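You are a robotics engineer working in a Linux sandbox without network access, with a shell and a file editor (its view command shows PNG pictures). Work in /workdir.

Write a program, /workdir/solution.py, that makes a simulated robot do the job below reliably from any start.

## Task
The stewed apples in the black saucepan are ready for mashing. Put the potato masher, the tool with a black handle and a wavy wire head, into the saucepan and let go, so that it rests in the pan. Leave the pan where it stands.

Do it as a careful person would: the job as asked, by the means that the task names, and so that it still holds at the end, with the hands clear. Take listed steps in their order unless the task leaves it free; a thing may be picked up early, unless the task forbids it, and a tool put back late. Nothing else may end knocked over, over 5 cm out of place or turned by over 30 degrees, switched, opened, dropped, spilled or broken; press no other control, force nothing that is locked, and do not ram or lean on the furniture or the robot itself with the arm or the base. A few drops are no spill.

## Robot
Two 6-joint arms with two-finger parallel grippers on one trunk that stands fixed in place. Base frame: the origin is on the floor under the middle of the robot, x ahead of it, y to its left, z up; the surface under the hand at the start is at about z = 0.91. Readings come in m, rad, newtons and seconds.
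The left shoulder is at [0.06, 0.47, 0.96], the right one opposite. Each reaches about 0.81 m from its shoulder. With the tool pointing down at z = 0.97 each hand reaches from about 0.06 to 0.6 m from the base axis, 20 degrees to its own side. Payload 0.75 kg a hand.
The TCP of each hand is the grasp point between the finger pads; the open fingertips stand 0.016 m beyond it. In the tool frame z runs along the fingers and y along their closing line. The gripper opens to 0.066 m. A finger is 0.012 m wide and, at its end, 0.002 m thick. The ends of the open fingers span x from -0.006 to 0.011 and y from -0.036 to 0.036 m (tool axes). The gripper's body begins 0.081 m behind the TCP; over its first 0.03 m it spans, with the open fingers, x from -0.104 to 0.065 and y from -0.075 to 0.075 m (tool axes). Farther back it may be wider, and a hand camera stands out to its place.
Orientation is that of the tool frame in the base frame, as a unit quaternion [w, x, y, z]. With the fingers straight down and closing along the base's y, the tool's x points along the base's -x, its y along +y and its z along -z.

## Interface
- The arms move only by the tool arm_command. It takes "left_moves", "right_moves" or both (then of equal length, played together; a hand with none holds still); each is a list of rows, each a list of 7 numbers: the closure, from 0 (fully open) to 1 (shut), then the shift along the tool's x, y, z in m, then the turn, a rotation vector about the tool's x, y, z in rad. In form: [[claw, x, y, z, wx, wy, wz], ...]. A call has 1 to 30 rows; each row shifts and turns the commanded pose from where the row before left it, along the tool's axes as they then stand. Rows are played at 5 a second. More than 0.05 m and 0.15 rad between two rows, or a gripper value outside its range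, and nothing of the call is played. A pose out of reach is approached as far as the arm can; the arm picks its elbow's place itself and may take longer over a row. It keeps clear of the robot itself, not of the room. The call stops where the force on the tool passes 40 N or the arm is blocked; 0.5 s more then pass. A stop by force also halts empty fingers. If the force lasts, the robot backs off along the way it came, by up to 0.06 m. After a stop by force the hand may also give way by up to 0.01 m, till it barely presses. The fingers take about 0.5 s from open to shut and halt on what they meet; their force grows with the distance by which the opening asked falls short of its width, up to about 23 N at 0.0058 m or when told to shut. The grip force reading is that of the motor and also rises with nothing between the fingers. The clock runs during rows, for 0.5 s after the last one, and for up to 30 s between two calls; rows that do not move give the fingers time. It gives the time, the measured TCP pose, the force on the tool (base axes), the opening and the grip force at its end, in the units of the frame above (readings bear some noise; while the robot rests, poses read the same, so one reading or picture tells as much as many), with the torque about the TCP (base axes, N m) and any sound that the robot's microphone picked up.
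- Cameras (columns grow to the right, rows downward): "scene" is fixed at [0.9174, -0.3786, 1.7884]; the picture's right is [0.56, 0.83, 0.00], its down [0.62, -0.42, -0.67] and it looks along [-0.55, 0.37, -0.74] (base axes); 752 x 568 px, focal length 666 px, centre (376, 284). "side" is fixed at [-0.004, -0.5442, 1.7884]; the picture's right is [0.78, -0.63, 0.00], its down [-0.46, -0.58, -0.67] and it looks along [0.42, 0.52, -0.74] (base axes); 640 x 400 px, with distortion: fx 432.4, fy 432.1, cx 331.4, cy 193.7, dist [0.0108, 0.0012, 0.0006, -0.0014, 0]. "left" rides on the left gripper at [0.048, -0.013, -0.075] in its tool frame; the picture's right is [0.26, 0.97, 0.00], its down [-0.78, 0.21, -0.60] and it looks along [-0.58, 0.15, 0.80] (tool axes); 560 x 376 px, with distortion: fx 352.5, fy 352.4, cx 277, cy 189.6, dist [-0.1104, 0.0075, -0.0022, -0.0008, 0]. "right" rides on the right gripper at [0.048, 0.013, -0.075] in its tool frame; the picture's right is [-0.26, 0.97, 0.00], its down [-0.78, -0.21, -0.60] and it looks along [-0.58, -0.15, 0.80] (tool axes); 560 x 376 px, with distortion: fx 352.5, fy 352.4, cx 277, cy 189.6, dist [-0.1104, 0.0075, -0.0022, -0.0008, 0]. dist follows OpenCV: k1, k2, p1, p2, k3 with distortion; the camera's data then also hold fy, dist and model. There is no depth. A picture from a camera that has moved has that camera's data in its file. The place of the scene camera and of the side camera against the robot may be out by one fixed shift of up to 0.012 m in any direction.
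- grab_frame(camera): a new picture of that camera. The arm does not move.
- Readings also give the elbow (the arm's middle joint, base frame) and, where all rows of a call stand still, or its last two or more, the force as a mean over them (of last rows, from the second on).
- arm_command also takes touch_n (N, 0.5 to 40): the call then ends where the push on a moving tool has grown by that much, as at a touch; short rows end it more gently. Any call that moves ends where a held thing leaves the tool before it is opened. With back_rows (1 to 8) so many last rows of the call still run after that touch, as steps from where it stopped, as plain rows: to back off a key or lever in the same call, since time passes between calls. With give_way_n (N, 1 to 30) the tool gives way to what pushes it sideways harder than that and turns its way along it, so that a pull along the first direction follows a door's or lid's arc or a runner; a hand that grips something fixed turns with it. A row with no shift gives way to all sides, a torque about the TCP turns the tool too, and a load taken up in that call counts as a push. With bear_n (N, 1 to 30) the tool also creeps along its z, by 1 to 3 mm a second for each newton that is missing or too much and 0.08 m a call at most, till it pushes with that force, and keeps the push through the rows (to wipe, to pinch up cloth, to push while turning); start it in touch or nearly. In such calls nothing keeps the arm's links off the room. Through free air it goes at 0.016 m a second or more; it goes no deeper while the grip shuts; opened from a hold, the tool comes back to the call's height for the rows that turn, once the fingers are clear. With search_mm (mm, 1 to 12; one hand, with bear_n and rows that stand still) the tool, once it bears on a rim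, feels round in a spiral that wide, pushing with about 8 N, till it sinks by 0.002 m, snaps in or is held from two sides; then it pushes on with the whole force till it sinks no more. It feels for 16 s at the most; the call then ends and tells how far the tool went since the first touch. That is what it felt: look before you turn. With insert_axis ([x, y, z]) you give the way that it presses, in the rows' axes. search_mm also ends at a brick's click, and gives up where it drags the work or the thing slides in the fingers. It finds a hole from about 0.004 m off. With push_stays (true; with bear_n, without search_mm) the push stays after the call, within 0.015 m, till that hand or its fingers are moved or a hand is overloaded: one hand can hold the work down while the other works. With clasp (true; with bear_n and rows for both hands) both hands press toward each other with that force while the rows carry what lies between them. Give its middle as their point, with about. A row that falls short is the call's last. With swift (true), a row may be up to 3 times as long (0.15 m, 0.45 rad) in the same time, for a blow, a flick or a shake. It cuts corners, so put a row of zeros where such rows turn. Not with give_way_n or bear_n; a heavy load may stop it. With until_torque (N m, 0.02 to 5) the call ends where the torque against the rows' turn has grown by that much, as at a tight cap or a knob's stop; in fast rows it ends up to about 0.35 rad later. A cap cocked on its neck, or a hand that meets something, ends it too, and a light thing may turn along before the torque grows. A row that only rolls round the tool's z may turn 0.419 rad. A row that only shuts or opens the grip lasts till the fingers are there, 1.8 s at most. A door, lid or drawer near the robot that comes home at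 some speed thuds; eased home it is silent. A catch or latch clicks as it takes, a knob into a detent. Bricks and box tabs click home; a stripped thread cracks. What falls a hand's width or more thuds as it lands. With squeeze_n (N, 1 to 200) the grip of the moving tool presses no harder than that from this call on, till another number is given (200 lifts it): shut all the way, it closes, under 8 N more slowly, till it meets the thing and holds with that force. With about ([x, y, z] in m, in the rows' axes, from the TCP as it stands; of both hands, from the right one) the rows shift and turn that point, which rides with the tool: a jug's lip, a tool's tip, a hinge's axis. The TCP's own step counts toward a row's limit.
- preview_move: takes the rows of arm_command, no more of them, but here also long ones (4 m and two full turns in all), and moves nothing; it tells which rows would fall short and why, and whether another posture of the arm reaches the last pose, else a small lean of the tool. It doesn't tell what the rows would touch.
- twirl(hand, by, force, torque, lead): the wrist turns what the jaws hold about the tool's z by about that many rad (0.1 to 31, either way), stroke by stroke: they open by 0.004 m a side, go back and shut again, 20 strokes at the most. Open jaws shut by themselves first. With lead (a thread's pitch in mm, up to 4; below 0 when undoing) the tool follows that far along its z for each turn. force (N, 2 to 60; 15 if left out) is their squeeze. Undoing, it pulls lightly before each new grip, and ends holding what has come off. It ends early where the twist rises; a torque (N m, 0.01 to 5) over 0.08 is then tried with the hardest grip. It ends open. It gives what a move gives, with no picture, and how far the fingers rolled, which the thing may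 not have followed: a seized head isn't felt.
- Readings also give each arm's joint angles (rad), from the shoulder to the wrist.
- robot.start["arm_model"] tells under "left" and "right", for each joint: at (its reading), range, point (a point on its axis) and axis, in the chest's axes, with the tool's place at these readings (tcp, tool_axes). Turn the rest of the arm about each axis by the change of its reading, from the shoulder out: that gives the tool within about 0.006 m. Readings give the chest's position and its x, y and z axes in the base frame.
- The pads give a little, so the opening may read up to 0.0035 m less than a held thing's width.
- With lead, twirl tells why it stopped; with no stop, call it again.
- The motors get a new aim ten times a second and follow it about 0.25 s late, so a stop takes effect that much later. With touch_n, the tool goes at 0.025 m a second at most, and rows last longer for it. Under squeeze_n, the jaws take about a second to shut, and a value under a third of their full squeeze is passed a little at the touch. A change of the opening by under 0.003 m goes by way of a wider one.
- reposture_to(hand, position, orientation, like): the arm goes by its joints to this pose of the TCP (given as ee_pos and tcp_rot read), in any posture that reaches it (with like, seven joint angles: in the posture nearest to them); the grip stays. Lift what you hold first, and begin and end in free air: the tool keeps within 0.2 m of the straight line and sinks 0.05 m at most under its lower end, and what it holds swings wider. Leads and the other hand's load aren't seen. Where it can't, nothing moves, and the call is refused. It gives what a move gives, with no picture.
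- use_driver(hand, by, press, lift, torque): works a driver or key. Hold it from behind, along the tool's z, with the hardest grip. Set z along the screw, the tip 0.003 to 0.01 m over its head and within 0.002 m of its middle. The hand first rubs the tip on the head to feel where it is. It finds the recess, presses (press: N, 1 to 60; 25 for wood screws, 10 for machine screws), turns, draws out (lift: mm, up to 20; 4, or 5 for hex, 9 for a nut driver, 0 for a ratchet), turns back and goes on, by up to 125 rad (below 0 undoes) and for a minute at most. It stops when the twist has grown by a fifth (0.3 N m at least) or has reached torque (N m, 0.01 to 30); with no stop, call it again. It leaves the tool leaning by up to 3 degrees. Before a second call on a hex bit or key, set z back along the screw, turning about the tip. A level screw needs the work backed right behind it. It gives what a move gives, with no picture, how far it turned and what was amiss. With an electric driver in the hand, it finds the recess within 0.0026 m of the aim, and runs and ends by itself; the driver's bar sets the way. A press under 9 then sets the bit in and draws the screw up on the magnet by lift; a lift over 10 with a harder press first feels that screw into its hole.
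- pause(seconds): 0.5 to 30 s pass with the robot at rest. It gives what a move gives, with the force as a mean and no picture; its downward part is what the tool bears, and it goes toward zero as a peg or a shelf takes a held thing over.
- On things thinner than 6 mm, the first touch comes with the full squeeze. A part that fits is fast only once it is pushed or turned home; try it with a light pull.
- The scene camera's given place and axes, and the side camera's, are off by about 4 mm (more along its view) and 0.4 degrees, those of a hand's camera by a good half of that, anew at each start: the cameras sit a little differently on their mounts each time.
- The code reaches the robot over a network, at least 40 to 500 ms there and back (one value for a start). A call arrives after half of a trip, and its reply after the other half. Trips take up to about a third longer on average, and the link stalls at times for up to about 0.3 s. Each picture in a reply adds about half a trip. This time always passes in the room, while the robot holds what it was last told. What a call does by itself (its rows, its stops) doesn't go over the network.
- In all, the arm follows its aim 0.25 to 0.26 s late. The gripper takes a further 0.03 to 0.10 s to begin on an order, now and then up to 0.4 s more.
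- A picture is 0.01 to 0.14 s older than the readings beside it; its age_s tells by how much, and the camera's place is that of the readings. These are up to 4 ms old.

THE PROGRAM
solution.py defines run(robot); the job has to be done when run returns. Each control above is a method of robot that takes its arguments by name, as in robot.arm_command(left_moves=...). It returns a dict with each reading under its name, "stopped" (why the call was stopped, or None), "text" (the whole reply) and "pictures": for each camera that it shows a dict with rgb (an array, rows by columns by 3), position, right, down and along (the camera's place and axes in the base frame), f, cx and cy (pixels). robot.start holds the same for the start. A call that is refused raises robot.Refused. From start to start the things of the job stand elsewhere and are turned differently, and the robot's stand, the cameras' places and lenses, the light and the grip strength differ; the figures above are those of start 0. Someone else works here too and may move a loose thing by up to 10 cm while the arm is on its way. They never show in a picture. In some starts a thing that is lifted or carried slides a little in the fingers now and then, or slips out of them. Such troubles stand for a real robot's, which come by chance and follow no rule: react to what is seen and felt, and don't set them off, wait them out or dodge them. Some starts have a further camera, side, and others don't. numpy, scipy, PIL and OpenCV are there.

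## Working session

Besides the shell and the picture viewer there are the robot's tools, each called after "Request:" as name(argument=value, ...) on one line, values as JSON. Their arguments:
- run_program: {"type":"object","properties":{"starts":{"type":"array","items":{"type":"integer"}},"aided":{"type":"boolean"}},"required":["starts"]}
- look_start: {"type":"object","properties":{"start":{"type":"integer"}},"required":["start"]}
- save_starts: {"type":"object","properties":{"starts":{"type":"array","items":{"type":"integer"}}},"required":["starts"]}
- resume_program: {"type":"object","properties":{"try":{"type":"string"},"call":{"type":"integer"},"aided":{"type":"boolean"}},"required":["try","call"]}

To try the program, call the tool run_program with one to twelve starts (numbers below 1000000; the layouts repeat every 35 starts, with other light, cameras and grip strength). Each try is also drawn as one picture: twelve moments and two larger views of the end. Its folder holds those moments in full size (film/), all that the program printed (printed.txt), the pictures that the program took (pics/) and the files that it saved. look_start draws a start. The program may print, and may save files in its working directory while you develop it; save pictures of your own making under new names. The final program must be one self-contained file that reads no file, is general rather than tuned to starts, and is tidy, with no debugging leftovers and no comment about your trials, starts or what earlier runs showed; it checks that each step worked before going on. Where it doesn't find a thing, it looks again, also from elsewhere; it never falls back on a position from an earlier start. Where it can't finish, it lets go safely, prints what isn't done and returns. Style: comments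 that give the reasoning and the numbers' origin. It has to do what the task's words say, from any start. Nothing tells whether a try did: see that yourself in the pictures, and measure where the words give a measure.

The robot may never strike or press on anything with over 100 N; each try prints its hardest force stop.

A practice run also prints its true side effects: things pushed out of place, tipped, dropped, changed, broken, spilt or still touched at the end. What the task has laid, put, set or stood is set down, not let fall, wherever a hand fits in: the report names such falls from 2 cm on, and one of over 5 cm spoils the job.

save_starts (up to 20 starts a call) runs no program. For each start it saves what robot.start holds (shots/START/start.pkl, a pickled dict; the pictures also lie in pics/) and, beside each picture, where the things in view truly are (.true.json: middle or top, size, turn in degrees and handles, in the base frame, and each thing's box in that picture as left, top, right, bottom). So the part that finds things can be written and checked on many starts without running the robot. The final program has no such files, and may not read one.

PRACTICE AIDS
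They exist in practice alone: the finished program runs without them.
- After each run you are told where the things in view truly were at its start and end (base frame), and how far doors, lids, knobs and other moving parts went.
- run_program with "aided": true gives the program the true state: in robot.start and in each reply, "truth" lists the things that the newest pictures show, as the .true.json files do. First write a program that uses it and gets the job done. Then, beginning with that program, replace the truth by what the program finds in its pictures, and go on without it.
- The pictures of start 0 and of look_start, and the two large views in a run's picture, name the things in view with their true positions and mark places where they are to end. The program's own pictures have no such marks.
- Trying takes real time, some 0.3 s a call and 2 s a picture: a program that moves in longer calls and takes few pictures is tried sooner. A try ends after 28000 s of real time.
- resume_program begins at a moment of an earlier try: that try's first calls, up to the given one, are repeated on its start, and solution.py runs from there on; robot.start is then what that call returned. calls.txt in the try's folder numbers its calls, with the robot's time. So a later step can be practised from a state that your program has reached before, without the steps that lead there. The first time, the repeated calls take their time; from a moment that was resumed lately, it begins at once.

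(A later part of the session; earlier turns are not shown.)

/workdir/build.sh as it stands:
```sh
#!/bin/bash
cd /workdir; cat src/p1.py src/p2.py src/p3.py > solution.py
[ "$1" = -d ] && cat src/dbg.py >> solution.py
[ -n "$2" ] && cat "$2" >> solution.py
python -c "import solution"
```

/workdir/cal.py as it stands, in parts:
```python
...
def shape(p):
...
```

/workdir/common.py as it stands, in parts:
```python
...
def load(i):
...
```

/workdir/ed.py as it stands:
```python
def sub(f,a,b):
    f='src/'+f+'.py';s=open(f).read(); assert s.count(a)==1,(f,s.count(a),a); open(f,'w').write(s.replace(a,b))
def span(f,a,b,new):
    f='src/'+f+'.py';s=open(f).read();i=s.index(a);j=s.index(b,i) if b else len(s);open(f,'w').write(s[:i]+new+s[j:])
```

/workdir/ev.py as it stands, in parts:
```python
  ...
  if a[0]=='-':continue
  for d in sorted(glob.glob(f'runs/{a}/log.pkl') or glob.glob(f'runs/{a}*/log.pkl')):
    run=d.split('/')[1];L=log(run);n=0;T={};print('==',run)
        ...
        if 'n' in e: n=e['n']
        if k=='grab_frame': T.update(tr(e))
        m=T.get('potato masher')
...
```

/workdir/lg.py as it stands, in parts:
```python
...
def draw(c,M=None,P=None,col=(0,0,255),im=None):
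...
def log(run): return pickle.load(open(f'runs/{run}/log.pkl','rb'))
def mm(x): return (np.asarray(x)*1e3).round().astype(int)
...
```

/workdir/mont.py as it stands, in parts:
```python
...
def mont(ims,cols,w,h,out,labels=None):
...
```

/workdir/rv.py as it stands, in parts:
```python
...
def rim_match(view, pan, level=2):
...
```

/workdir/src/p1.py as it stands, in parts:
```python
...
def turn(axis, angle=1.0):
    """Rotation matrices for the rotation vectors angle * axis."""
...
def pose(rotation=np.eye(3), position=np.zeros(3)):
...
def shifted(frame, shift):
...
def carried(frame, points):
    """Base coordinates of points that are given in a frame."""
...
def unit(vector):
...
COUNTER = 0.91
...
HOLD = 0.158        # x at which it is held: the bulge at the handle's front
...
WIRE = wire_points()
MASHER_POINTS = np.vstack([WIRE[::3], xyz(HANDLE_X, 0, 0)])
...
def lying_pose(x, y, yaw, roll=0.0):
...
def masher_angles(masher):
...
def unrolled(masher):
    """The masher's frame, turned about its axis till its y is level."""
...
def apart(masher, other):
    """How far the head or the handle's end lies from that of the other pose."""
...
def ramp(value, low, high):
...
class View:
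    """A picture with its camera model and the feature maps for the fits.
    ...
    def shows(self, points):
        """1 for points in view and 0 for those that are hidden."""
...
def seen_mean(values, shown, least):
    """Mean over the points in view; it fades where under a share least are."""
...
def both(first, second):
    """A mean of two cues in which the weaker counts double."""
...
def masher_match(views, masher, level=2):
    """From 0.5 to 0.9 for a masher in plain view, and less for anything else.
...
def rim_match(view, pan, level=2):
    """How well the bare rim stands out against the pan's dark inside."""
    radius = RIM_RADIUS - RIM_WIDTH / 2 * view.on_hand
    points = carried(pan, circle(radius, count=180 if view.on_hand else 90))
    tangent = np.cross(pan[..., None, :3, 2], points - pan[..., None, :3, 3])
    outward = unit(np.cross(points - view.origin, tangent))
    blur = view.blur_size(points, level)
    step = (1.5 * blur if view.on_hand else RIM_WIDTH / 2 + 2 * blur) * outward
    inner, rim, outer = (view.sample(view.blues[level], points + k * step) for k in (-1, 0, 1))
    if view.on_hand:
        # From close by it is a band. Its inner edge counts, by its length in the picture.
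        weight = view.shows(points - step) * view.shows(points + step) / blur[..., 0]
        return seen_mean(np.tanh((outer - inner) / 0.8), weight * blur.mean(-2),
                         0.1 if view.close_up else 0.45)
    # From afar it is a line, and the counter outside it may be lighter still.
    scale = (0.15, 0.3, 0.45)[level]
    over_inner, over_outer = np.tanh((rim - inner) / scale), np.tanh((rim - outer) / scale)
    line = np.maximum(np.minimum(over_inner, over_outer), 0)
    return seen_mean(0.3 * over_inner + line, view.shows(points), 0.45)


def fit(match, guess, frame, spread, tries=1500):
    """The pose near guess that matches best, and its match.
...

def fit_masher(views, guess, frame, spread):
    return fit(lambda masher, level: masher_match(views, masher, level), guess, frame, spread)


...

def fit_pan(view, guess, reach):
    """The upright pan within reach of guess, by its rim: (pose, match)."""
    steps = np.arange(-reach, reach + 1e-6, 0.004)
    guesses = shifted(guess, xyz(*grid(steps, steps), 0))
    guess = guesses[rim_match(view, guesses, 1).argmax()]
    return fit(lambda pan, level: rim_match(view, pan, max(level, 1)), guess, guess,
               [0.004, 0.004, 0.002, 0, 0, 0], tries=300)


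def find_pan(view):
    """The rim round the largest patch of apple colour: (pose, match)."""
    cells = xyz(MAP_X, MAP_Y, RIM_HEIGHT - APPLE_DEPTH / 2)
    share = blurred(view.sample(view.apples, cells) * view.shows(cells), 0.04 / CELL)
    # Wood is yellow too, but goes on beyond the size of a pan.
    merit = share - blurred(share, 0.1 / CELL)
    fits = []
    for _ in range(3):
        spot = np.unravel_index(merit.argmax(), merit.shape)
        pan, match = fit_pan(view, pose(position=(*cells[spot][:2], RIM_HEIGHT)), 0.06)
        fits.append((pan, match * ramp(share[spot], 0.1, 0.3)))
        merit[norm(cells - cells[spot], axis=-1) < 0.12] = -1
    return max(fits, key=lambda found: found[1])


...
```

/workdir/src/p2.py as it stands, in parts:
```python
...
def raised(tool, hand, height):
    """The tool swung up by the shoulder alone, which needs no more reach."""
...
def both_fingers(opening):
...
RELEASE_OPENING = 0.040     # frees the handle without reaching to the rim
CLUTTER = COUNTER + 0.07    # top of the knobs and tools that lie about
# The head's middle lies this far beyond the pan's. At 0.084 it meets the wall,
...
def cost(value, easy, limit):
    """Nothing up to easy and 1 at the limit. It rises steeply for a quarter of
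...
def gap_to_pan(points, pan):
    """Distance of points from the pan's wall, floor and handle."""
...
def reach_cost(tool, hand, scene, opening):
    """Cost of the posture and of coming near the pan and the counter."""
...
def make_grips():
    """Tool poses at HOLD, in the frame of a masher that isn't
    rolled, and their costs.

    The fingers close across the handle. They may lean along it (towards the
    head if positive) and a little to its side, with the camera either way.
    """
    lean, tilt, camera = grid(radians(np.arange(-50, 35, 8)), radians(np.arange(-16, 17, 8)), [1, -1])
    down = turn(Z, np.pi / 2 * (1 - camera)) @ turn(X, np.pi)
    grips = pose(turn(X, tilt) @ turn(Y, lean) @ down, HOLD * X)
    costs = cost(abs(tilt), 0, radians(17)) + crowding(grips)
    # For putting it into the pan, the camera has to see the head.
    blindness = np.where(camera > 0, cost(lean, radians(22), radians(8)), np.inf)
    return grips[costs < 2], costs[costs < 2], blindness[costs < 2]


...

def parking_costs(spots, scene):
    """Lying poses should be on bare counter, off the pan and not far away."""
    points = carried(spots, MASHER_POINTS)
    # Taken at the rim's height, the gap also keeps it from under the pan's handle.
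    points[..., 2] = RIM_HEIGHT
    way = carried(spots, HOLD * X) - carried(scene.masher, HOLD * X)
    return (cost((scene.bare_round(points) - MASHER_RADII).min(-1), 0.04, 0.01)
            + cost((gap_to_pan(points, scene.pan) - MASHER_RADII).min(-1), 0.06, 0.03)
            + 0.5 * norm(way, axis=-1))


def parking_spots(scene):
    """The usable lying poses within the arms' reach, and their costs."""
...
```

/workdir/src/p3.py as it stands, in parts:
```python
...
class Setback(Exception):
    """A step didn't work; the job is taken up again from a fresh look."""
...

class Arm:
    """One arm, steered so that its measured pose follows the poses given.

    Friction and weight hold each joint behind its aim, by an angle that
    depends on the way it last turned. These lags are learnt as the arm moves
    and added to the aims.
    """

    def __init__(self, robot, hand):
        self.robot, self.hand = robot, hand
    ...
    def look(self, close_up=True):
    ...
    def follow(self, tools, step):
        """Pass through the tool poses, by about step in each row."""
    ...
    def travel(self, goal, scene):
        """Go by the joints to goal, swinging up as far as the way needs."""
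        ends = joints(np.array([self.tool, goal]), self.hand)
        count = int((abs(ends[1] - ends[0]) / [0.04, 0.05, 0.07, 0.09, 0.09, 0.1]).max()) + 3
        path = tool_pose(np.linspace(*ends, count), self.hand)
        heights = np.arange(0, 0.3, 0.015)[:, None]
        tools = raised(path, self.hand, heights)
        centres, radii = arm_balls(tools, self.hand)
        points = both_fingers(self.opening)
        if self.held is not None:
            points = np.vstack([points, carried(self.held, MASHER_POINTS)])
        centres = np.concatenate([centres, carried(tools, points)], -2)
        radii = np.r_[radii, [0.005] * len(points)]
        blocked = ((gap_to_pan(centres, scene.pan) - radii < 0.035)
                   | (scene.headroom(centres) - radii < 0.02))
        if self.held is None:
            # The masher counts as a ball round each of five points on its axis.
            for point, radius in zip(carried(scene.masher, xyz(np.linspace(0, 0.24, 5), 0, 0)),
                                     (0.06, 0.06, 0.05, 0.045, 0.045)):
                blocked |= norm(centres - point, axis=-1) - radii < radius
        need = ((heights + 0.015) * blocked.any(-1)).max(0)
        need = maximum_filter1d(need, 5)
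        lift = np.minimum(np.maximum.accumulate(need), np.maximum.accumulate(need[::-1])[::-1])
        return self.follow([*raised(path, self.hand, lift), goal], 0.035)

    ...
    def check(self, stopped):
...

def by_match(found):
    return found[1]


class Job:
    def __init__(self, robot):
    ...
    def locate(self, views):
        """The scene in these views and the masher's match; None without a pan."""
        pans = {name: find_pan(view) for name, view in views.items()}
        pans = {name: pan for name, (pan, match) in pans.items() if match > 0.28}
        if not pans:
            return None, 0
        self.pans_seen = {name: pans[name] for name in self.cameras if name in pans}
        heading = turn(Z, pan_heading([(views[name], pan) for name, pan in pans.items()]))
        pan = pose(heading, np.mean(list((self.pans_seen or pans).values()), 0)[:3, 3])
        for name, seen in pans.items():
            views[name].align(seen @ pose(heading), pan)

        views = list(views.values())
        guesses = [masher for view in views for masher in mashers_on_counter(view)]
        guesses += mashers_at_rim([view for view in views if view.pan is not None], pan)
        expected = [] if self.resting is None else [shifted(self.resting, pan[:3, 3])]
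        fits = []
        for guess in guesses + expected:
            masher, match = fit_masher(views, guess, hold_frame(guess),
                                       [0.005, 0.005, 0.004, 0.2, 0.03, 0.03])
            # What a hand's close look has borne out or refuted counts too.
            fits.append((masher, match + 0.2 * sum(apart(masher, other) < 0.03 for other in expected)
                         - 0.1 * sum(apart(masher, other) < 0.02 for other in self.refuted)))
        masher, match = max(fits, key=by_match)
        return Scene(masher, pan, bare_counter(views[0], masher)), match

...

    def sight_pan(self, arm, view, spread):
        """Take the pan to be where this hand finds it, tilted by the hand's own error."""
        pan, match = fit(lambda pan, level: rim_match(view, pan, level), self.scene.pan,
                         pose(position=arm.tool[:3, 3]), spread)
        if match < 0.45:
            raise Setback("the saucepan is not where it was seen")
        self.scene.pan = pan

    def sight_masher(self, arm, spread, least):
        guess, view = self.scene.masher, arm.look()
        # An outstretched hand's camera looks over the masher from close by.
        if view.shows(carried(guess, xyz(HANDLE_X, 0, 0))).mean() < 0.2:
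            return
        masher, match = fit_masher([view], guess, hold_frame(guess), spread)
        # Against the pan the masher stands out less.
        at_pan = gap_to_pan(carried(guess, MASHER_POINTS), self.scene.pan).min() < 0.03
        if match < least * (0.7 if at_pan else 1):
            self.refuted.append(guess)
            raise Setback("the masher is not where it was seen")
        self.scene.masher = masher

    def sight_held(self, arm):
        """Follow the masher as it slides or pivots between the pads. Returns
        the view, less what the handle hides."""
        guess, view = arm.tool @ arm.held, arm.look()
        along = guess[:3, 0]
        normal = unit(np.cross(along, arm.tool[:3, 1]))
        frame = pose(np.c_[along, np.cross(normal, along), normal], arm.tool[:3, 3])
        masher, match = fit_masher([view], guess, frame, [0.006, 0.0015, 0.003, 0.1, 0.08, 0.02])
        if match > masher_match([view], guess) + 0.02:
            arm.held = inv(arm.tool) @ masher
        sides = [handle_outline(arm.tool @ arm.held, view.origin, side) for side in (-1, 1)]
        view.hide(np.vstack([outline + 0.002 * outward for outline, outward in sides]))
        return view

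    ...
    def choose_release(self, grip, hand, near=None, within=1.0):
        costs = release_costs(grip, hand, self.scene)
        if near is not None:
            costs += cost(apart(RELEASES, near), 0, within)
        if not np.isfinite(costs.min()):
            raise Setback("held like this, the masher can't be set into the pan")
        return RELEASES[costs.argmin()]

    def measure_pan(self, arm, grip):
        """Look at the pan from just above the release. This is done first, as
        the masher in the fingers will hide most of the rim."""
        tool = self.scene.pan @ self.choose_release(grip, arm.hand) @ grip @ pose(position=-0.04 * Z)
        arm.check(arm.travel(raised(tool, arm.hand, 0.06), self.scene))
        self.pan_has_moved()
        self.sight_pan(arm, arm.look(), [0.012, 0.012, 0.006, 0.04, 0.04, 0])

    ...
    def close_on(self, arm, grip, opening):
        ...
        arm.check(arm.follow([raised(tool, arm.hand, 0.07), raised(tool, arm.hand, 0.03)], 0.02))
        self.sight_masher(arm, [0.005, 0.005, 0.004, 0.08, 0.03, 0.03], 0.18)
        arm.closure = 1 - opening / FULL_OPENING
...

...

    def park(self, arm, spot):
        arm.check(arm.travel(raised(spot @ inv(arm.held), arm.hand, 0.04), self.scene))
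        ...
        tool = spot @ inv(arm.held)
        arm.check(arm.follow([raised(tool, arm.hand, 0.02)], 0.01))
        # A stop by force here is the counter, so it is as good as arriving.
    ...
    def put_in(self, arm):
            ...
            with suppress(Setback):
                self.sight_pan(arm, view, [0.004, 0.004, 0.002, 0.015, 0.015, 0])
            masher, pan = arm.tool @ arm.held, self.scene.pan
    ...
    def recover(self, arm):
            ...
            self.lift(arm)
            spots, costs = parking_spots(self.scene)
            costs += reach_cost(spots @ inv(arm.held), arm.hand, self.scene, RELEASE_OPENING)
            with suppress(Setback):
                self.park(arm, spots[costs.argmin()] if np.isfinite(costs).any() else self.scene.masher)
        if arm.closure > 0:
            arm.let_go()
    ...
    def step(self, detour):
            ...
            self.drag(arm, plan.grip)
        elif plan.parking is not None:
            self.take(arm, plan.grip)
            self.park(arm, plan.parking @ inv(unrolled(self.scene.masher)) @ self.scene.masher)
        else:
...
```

View /workdir/v/z.png

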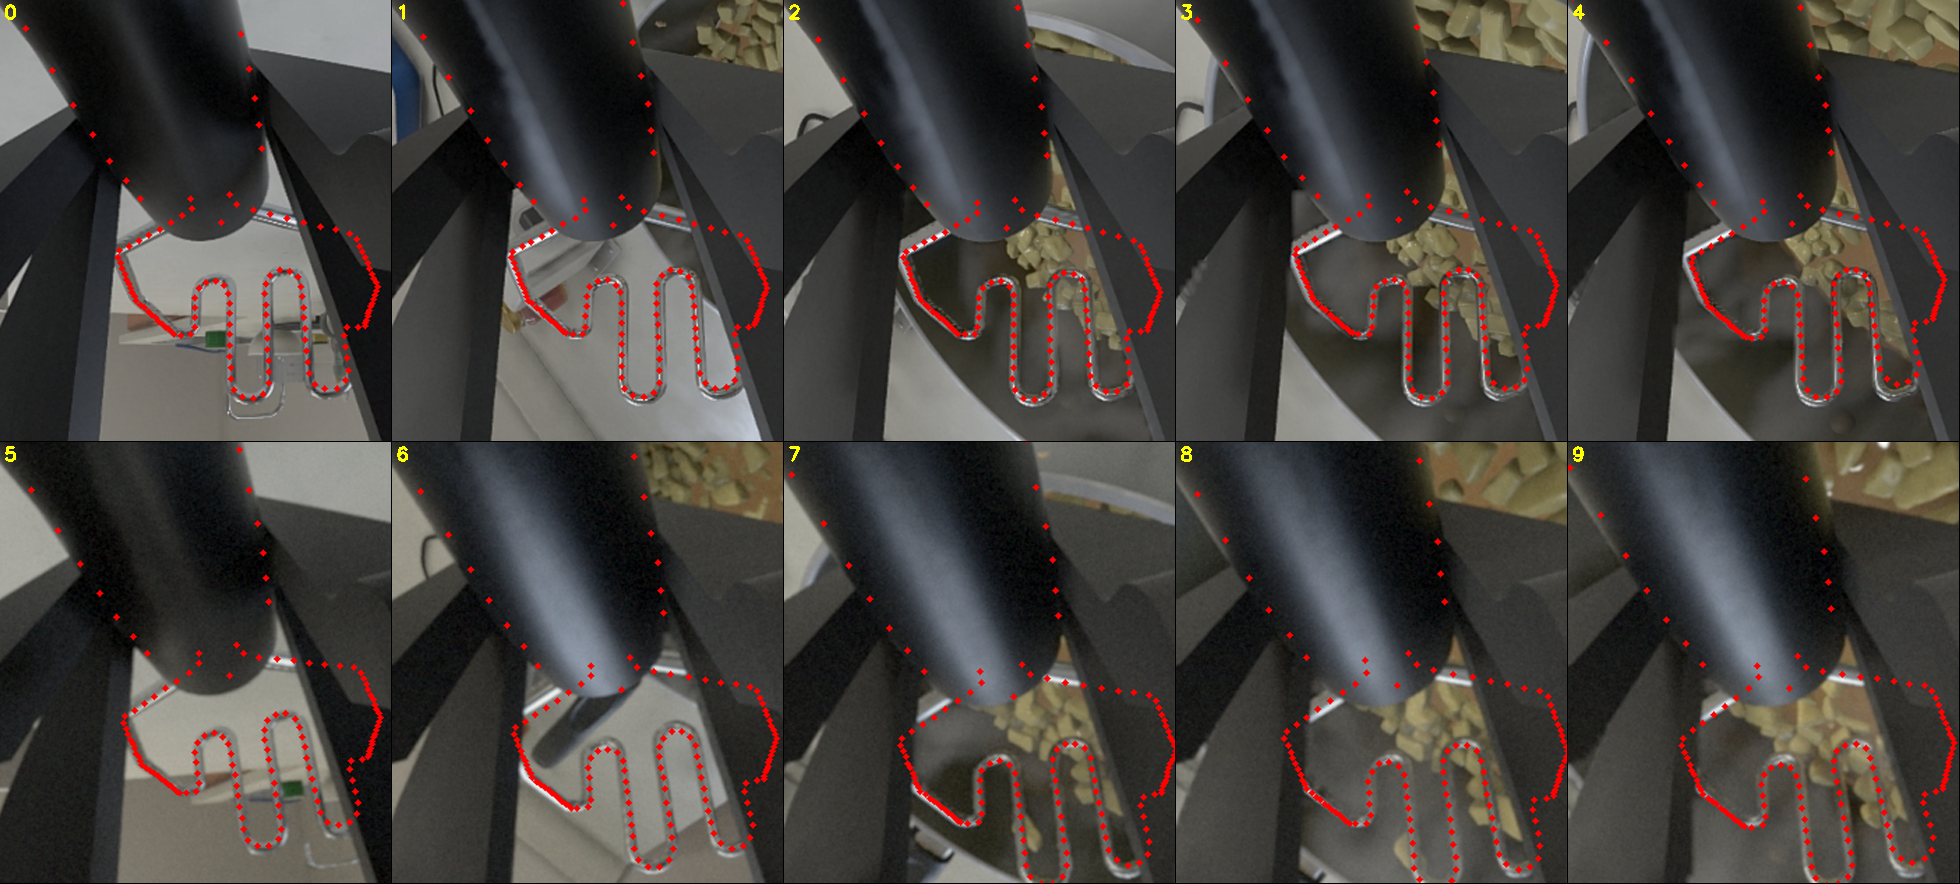

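```bash
cd /workdir; export OMP_NUM_THREADS=1; python - <<'E'
from ed import *
sub('p1','''        return seen_mean(np.tanh((outer - inner) / 0.8), weight * blur.mean(-2),
                         0.1 if view.close_up else 0.45)
''','''        return seen_mean(np.tanh((outer - inner) / 0.8), weight * blur.mean(-2),
                         0.3 if view.close_up else 0.45)
''')
sub('p1','''def fit_pan(view, guess, reach):''','''def pivoted(held, angle):
    """A masher's pose in the tool frame after it has swung between the pads,
    its handle away from the hand."""
    return pose(turn(-np.sign(held[0, 0]) * Y, angle)) @ held


def held_masher(view, tool, held):
    """The masher's pose in the tool frame, where it last was at held."""
    def fit_near(guess):
        along = guess[:3, 0]
        normal = unit(np.cross(along, Y))
        frame = tool @ pose(np.c_[along, np.cross(normal, along), normal])
        return fit_masher([view], tool @ guess, frame, [0.003, 0.0015, 0.003, 0.1, 0.08, 0.02])

    # A new pose has to beat the old one, and by more the farther it is off.
    fits = [(tool @ held, masher_match([view], tool @ held) + 0.02), fit_near(held)]
    if fits[1][1] < 0.35:
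        for angle in radians([-15, 15, 30, 45, 60, 75]):
            masher, match = fit_near(pivoted(held, angle))
            fits.append((masher, match - 0.04))
    return inv(tool) @ best_of(fits)[0]


def fit_pan(view, guess, reach):''')
sub('p1','''def fit_masher(views, guess, frame, spread):''','''def best_of(fits):
    return max(fits, key=lambda found: found[1])


def fit_masher(views, guess, frame, spread):''')
sub('p1','''< 0.12] = -1
    return max(fits, key=lambda found: found[1])''','''< 0.12] = -1
    return best_of(fits)''')
sub('p3','''def by_match(found):
    return found[1]


''','')
sub('p3','max(fits, key=by_match)','best_of(fits)')
span('p3','''        guess, view = arm.tool @ arm.held, arm.look()''','''        sides = [handle_outline''','''        view = arm.look()
        arm.held = held_masher(view, arm.tool, arm.held)
''')
E
cat > t18.py <<'E'
from ev import *
from multiprocessing import Pool
D=pickle.load(open('held.pkl','rb'))
def job(run):
    s=run;I=[]
    for d in D:
        if d['run']!=run: continue
        if d['w'].startswith('take'): held=d['first'];s+=' |'
        v=View(d['pic'],d['tool'],d['opening']);held=held_masher(v,d['tool'],held);g=inv(held);m=masher_match([v],d['tool']@held)
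        s+=f" {mm(g[[0,2],3])}{np.degrees(np.arcsin(-g[0,2])):.0f}/{m:.2f}"
        if run in sys.argv: I.append(draw(d['pic'],d['tool']@held));s+=f"(e{mm(carried(d['tool']@held,[.125,0,.0065])-d['true']['centre'])})"
    return s,I
if __name__=='__main__':
    R=Pool(2).map(job,sorted({d['run'] for d in D}))
    for s,_ in R: print(s)
    I=[i for _,I in R for i in I]
    if I: mont(I[-6:],3,450,302,'v/z.png',list(range(6)))
E
python t18.py 015_start18
```

```text
013_start10 | [158  -3]-34/0.48 [153  -9]-35/0.46 | [153   4]33/0.37 [149   5]29/0.41 [150   4]29/0.44 [150   4]29/0.50 [151   4]29/0.47
013_start17 | [155   1]21/0.59 [156   1]22/0.47 [150   1]22/0.52 [152   0]21/0.52 [154   1]21/0.42
013_start19 | [156   2]30/0.54 [154  -4]26/0.52 [154  -5]25/0.55 [154  -6]25/0.56 [153  -6]25/0.51
013_start24 | [159   0]-54/0.46 | [153   4]-50/0.40 [155   4]-50/0.43 | [158  -4]31/0.51 [160  -3]31/0.41 [160  -3]30/0.42 [160  -3]30/0.42 [161  -3]30/0.46
013_start30 | [158   0]22/0.52 [156   0]22/0.49 [159  -1]21/0.49 [159  -1]22/0.47 [159  -1]22/0.40
013_start8 | [155   4]23/0.50 [155   4]22/0.59 [155   3]22/0.55 [153   3]22/0.58 [154   4]21/0.48
014_start10 | [153   4]-48/0.42 [153   6]-50/0.36 | [153   4]28/0.53 [150   5]24/0.47 [151   5]23/0.49 [151   5]23/0.47 [149   4]23/0.47
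014_start32 | [159  -6]-50/0.42 [161  -5]-50/0.39 | [157   2]30/0.57 [157   3]30/0.50 [157   3]30/0.58 [155   3]30/0.54 [157   4]29/0.44
014_start5 | [156  -3]-25/0.45 [152   0]-26/0.48 | [158   1]30/0.58 [156   0]27/0.52 [159   1]27/0.54 [159   1]27/0.54 [157   1]26/0.51
014_start7 | [157  -3]-8/0.45 [158   1]-12/0.45 | [152  10]21/0.57 [150   9]19/0.41 [151   5]18/0.55 [151   5]17/0.50 [151   4]21/0.48
015_start14 | [154   1]22/0.60 [157   3]23/0.47 [158   3]22/0.51 [154   3]22/0.48 [156   4]22/0.45
015_start15 | [157   0]23/0.53 [157  -2]20/0.44 [156  -3]18/0.39 [149  -5]18/0.43 [151  -4]18/0.39
015_start16 | [152   4]-48/0.40 [154   0]-48/0.49 | [157  -2]27/0.50 [157  -6]25/0.53 [158  -5]24/0.45 [158  -5]24/0.43 [159  -5]29/0.46
015_start18 | [159  -3]-42/0.43(e[0 0 1]) [154  -1]-48/0.44(e[-4  6 -3]) | [158  -1]29/0.44(e[-2 -5  3]) [158   1]-49/0.23(e[-9 -4 27]) [163  -4]-68/0.28(e[10 31 26]) [166  -3]-67/0.33(e[20 36 32]) [168  -2]-66/0.20(e[25 41 50]) [168  -4]-67/0.20(e[28 43 47])
015_start20 | [154   3]-46/0.40 [155   5]-50/0.40 | [156   1]29/0.47 [155   4]30/0.38 [156   4]29/0.51 [154   3]28/0.50 [155   3]28/0.47
015_start21 | [158   1]21/0.58 [158   1]23/0.45 [159   0]22/0.60 [160   0]23/0.60 [160   0]22/0.57
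015_start23 | [154   0]-41/0.52 [153  -3]-48/0.47 | [158   0]30/0.53 [158  -1]30/0.57 [155   0]30/0.46 [156  -1]30/0.48 [158   0]27/0.50
015_start4 | [161   9]-55/0.43 [161  13]-57/0.46 | [157  -1]30/0.44 [158   0]30/0.50 [160   1]30/0.52 [159  -1]30/0.48 [158  -1]26/0.48
```

View /workdir/v/z.png

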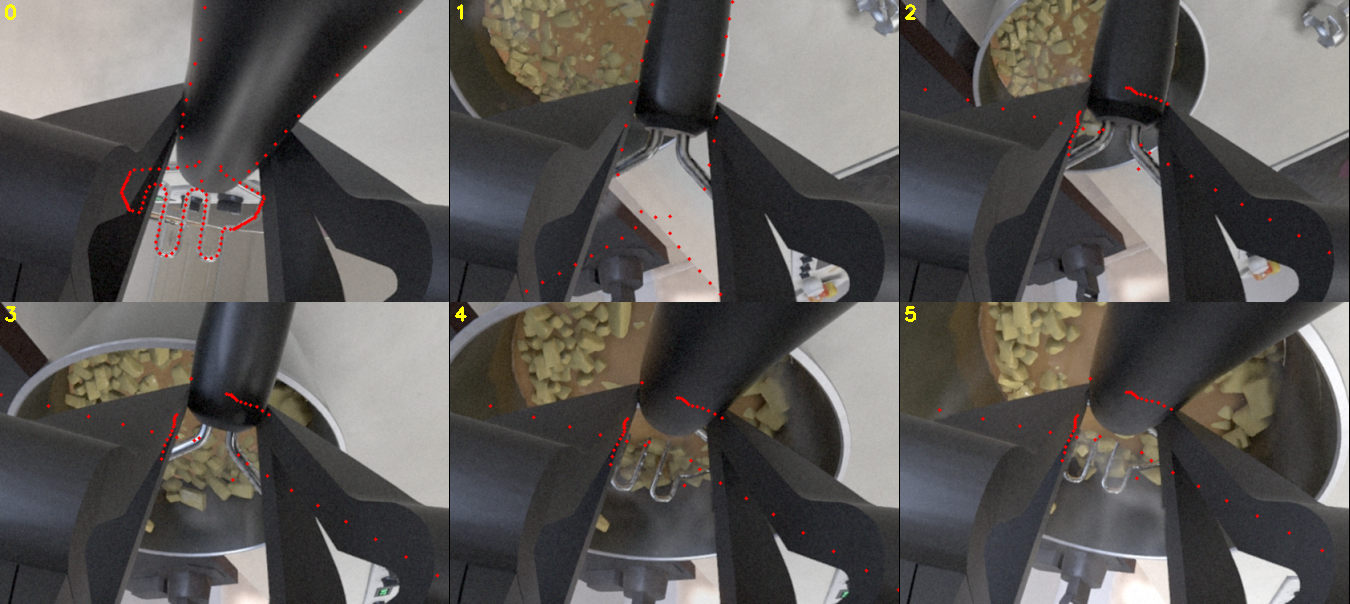

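```bash
cd /workdir; export OMP_NUM_THREADS=1; python - <<'E'
from ed import *
span('p1','def pivoted(held, angle):','def fit_pan(view','''def lean_of(held):
    """How far the fingers point towards the head of a masher that is at held
    in the tool frame."""
    return -np.arcsin(held[2, 0])


def pivoted(held, lean):
    """The same masher, swung between the pads till the lean is as given."""
    return pose(turn(np.sign(held[0, 0]) * Y, lean - lean_of(held))) @ held


def held_masher(view, tool, held):
    """The masher's pose in the tool frame, where it last was at held."""
    def fit_near(guess, slide):
        along = guess[:3, 0]
        normal = unit(np.cross(along, Y))
        frame = tool @ pose(np.c_[along, np.cross(normal, along), normal])
        return fit_masher([view], tool @ guess, frame, [slide, 0.0015, slide, 0.1, 0.08, 0.02])

    # A new pose has to beat the old one, and by more if it is far off.
    fits = [(tool @ held, masher_match([view], tool @ held) + 0.02), fit_near(held, 0.003)]
    if best_of(fits)[1] < 0.38:
        for lean in radians(np.arange(-45, 46, 15)):
            masher, match = fit_near(pivoted(held, lean), 0.01)
            fits.append((masher, match - 0.04))
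    return inv(tool) @ best_of(fits)[0]


''')
E
python t18.py 015_start18 | grep -E "start(18|10|15|20)"
```

```text
013_start10 | [158  -3]-34/0.48 [153  -9]-35/0.46 | [152   2]32/0.43 [148   5]29/0.41 [150   4]29/0.45 [150   4]29/0.51 [151   4]29/0.47
014_start10 | [153   4]-48/0.42 [161  -1]-43/0.43 | [153   4]28/0.53 [150   5]24/0.47 [151   5]23/0.49 [151   5]23/0.47 [149   4]23/0.47
015_start15 | [157   0]23/0.53 [157  -2]20/0.44 [156  -3]18/0.39 [149  -5]18/0.43 [151  -4]18/0.39
015_start18 | [159  -3]-42/0.43(e[0 0 1]) [154  -1]-48/0.44(e[-4  6 -3]) | [158  -1]29/0.44(e[-2 -5  3]) [132  11]-39/0.48(e[ 1 -3  0]) [129  14]-36/0.35(e[ 0 -6 -2]) [131  13]-29/0.43(e[ 4 -1  2]) [145  15]41/0.36(e[3 1 3]) [146  16]45/0.32(e[2 1 2])
015_start20 | [154   3]-46/0.40 [155   5]-50/0.40 | [156   1]29/0.47 [155   4]30/0.38 [156   4]29/0.51 [154   3]28/0.50 [155   3]28/0.47
```

View /workdir/v/z.png

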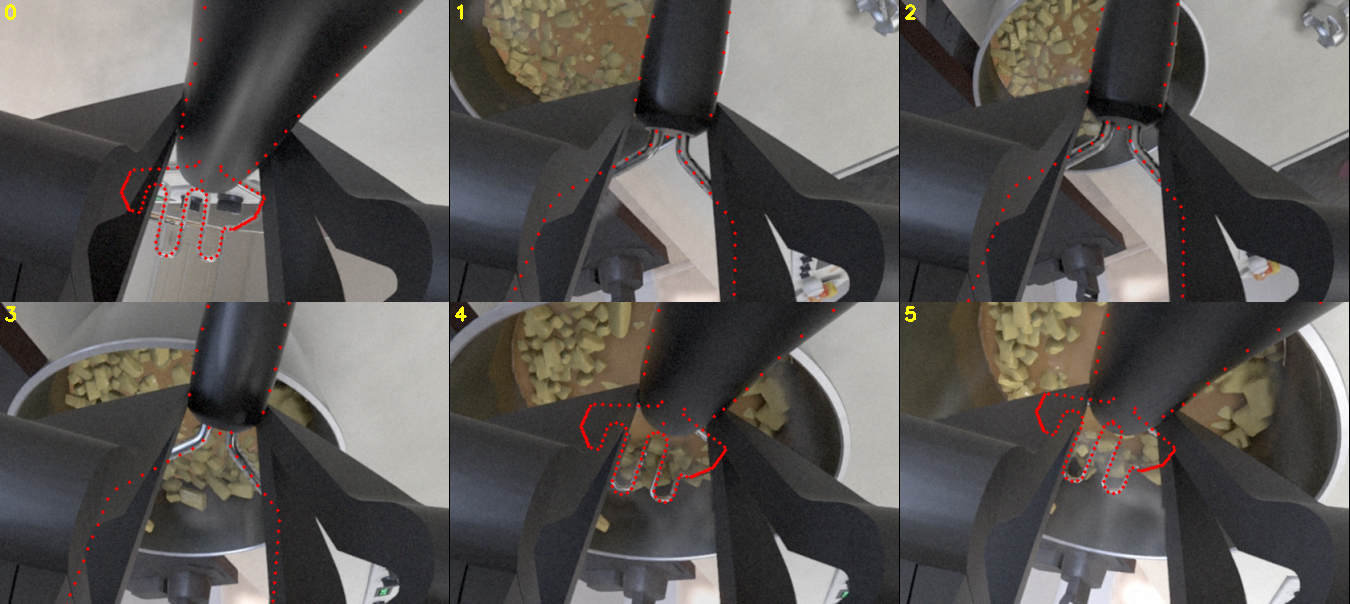

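```bash
cd /workdir; export OMP_NUM_THREADS=1; python - <<'E'
from ed import *
sub('p3','''        points = both_fingers(self.opening)
        if self.held is not None:
            points = np.vstack([points, carried(self.held, MASHER_POINTS)])
        centres = np.concatenate([centres, carried(tools, points)], -2)
        radii = np.r_[radii, [0.005] * len(points)]
''','''        points = carried(tools, both_fingers(self.opening))
        if self.held is not None:
            mashers = tools @ self.held
            points = np.concatenate([points, carried(mashers, MASHER_POINTS), droop(mashers)], -2)
        centres = np.concatenate([centres, points], -2)
        radii = np.r_[radii, [0.005] * points.shape[-2]]
''')
sub('p3','''class Arm:
''','''def droop(masher):
    """Points on the arc that the handle's end sweeps, down to the counter, if
    the masher slides to the fingertips and swings from them."""
    swing = radians([[25], [50], [75], [100]])
    points = carried(unrolled(masher), HOLD * X + 0.1 * (np.cos(swing) * X - np.sin(swing) * Z))
    return np.maximum(points, (-np.inf, -np.inf, COUNTER + 0.03))


class Arm:
''')
sub('p2','''def parking_costs(spots, scene):''','''def laying_grip(held):
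    """The tool's pose in the frame of a held masher once that lies. If it has
    swung farther than the hand can lean, the counter turns it back."""
    return inv(pivoted(held, np.clip(lean_of(held), radians(-50), radians(35))))


def parking_costs(spots, scene):''')
sub('p3','''        if not np.isfinite(costs.min()):
            raise Setback("held like''','''        if not np.isfinite(costs.min()) or lean_of(inv(grip)) < BLIND_LEAN:
            raise Setback("held like''')
sub('p2','''    # For putting it into the pan, the camera has to see the head.
    blindness = np.where(camera > 0, cost(lean, radians(22), radians(8)), np.inf)''','''    # For putting it into the pan, the camera has to see the head.
    blindness = np.where(camera > 0, cost(lean, radians(22), BLIND_LEAN), np.inf)''')
sub('p2','''CLUTTER = COUNTER + 0.07 ''','''BLIND_LEAN = radians(8)     # with less, the hand's camera loses the held head
CLUTTER = COUNTER + 0.07 ''')
sub('p3','''    def measure_pan(self''','''    def choose_spot(self, arm, wanted):
        """The pose nearest to wanted in which the masher can be laid down as
        it is now held, rolled as it was taken."""
        roll = inv(unrolled(self.scene.masher)) @ self.scene.masher
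        spots = np.concatenate([[wanted], parking_spots(self.scene)[0]]) @ roll
        costs = (50 * apart(spots, wanted) + parking_costs(spots, self.scene)
                 + reach_cost(spots @ laying_grip(arm.held), arm.hand, self.scene, RELEASE_OPENING))
        return spots[costs.argmin()]

    def measure_pan(self''')
span('p3','    def park(self','        arm.check(arm.follow([raised(tool, arm.hand, 0.02)]','''    def park(self, arm, wanted):
        for _ in range(2):
            spot = self.choose_spot(arm, wanted)
            arm.check(arm.travel(raised(spot @ laying_grip(arm.held), arm.hand, 0.04), self.scene))
            self.sight_held(arm)
            if np.allclose(spot, self.choose_spot(arm, wanted)):
                break
        tool = spot @ laying_grip(arm.held)
''')
span('p3','''            spots, costs = parking_spots(self.scene)
            costs += reach_cost''','        if arm.closure > 0:','''            x, y, _ = carried(self.scene.masher, HOLD * X)
            with suppress(Setback):
                self.park(arm, lying_pose(x, y, masher_angles(self.scene.masher)[0]))
''')
sub('p3','plan.parking @ inv(unrolled(self.scene.masher)) @ self.scene.masher','plan.parking')
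sub('p3','def sight_pan(self, arm, view, spread):','def sight_pan(self, arm, view, spread, least=0.45):')
sub('p3','''        if match < 0.45:
            raise Setback("the saucepan is not''','''        if match < least:
            raise Setback("the saucepan is not''')
sub('p3','[0.004, 0.004, 0.002, 0.015, 0.015, 0])','[0.008, 0.008, 0.004, 0.02, 0.02, 0], 0.3)')
E
cat > t19.py <<'E'
# re-fit logged hand looks with the current code: matches, and matches from a displaced guess
from ev import *
from multiprocessing import Pool
def job(run):
    out=[];rg=np.random.default_rng(0)
    for e in log(run):
        k=e['kind'];w=e['where'].replace('step/','')
        if k=='follow':A=e['after']
        if k=='grab_frame': pic=e['reply']['pictures'][e['args']['camera']];n=e['n']
        if k=='fit' and('sight_masher' in w or w.endswith(('measure_pan/sight_pan','resting/sight_pan'))):
            v=View(pic,A['tool'],A['opening']);f=(lambda p,l:rim_match(v,p,l)) if 'pan' in w else (lambda p,l:masher_match([v],p,l))
            P,s=fit(f,*e['args'][1:4]);a=rg.uniform(0,7);sh=rg.uniform(.04,.1)*np.array([np.cos(a),np.sin(a),0])
            Q,s2=fit(f,shifted(e['args'][1],sh),shifted(e['args'][2],sh),e['args'][3])
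            out.append((w.replace('/fit_masher','').replace('take/',''),s,s2 if norm((Q-P)[:3,3])>.01 else np.nan,e['out'][1],apart(P,e['out'][0]) if 'pan' not in w else norm((P-e['out'][0])[:3,3]),f'{run}:{n}'))
    return out
R=sum(Pool(2).map(job,[d.split('/')[1] for a in sys.argv[1:] for d in sorted(glob.glob(f'runs/{a}*/log.pkl'))]),[])
for w in sorted({r[0] for r in R}):
    r=[x for x in R if x[0]==w];print(w,len(r),'\n  low',[(round(x[1],2),x[5]) for x in sorted(r,key=lambda x:x[1])[:5]],'\n  false',np.sort(np.nan_to_num([x[2] for x in r]))[::-1][:12].round(2),'\n  change',mm(np.sort([x[4] for x in r])[::-1][:8]))
E
python t19.py 013 014 015; ./build.sh -d
```

```text
close_on/sight_masher 33 
  low [(0.18, '015_start18:6'), (0.19, '015_start18:13'), (0.21, '013_start10:6'), (0.22, '015_start20:6'), (0.23, '014_start10:6')] 
  false [0.35 0.3  0.24 0.22 0.18 0.17 0.16 0.15 0.14 0.14 0.14 0.14] 
  change [1 1 0 0 0 0 0 0]
drag/close_on/sight_masher 1 
  low [(0.52, '014_start32:6')] 
  false [0.39] 
  change [0]
drag/hover/sight_masher 1 
  low [(0.63, '014_start32:4')] 
  false [0.] 
  change [0]
hover/sight_masher 34 
  low [(0.1, '013_start19:57'), (0.48, '015_start23:4'), (0.5, '013_start10:26'), (0.52, '014_start10:25'), (0.56, '015_start20:4')] 
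  false [0.63 0.46 0.41 0.25 0.24 0.22 0.17 0.16 0.15 0.14 0.13 0.13] 
  change [3 1 1 1 0 0 0 0]
measure_pan/sight_pan 21 
  low [(0.75, '013_start10:24'), (0.77, '015_start15:6'), (0.78, '013_start30:6'), (0.79, '014_start10:23'), (0.8, '013_start17:6')] 
  false [0.77 0.74 0.69 0.63 0.62 0.54 0.51 0.5  0.48 0.45 0.18 0.1 ] 
  change [3 1 1 1 0 0 0 0]
put_in/sight_resting/sight_pan 12 
  low [(0.73, '014_start10:46'), (0.74, '015_start21:28'), (0.78, '015_start16:52'), (0.8, '015_start15:29'), (0.81, '015_start20:47')] 
  false [0.74 0.73 0.73 0.13 0.08 0.   0.   0.   0.   0.   0.   0.  ] 
  change [1 1 1 1 1 0 0 0]
```

```bash
cd /workdir; export OMP_NUM_THREADS=1; python - <<'E'
from ed import *
sub('p3','''        # Against the pan the masher stands out less.
        at_pan = gap_to_pan(carried(guess, MASHER_POINTS), self.scene.pan).min() < 0.03
        if match < least * (0.7 if at_pan else 1):
''','''        # It matches less with the wire out of view, and against the pan.
        least *= both(1, ramp(view.shows(carried(masher, WIRE)).mean(), 0, 0.2))
        if gap_to_pan(carried(guess, MASHER_POINTS), self.scene.pan).min() < 0.03:
            least *= 0.7
        if match < least:
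''')
E
sed -i "s/^            out.append((w.rep/            if 'pan' in w: continue\n            s\/=both(1,ramp(v.shows(carried(P,WIRE)).mean(),0,.2));s2\/=both(1,ramp(v.shows(carried(Q,WIRE)).mean(),0,.2))\n&/" t19.py; python t19.py 013 014 015; ./build.sh -d
```

```text
close_on/sight_masher 33 
  low [(np.float32(0.48), '014_start32:19'), (np.float32(0.49), '015_start18:6'), (np.float32(0.51), '013_start10:28'), (np.float32(0.53), '015_start18:13'), (np.float32(0.53), '015_start20:6')] 
  false [0.49 0.41 0.32 0.28 0.24 0.22 0.2  0.17 0.17 0.16 0.15 0.14] 
  change [1 1 0 0 0 0 0 0]
drag/close_on/sight_masher 1 
  low [(np.float32(0.62), '014_start32:6')] 
  false [0.39] 
  change [0]
drag/hover/sight_masher 1 
  low [(np.float32(0.63), '014_start32:4')] 
  false [0.] 
  change [0]
hover/sight_masher 34 
  low [(np.float32(0.1), '013_start19:57'), (np.float32(0.48), '015_start23:4'), (np.float32(0.5), '013_start10:26'), (np.float32(0.52), '014_start10:25'), (np.float32(0.56), '015_start20:4')] 
  false [0.63 0.46 0.41 0.31 0.24 0.22 0.17 0.16 0.15 0.14 0.13 0.13] 
  change [3 1 1 1 0 0 0 0]
```

```bash
cd /workdir; export OMP_NUM_THREADS=1; python - <<'E'
from ed import *
sub('p3','0.08, 0.03, 0.03], 0.18)','0.08, 0.03, 0.03], 0.3)')
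E
./build.sh -d
```

```text
(no output)
```

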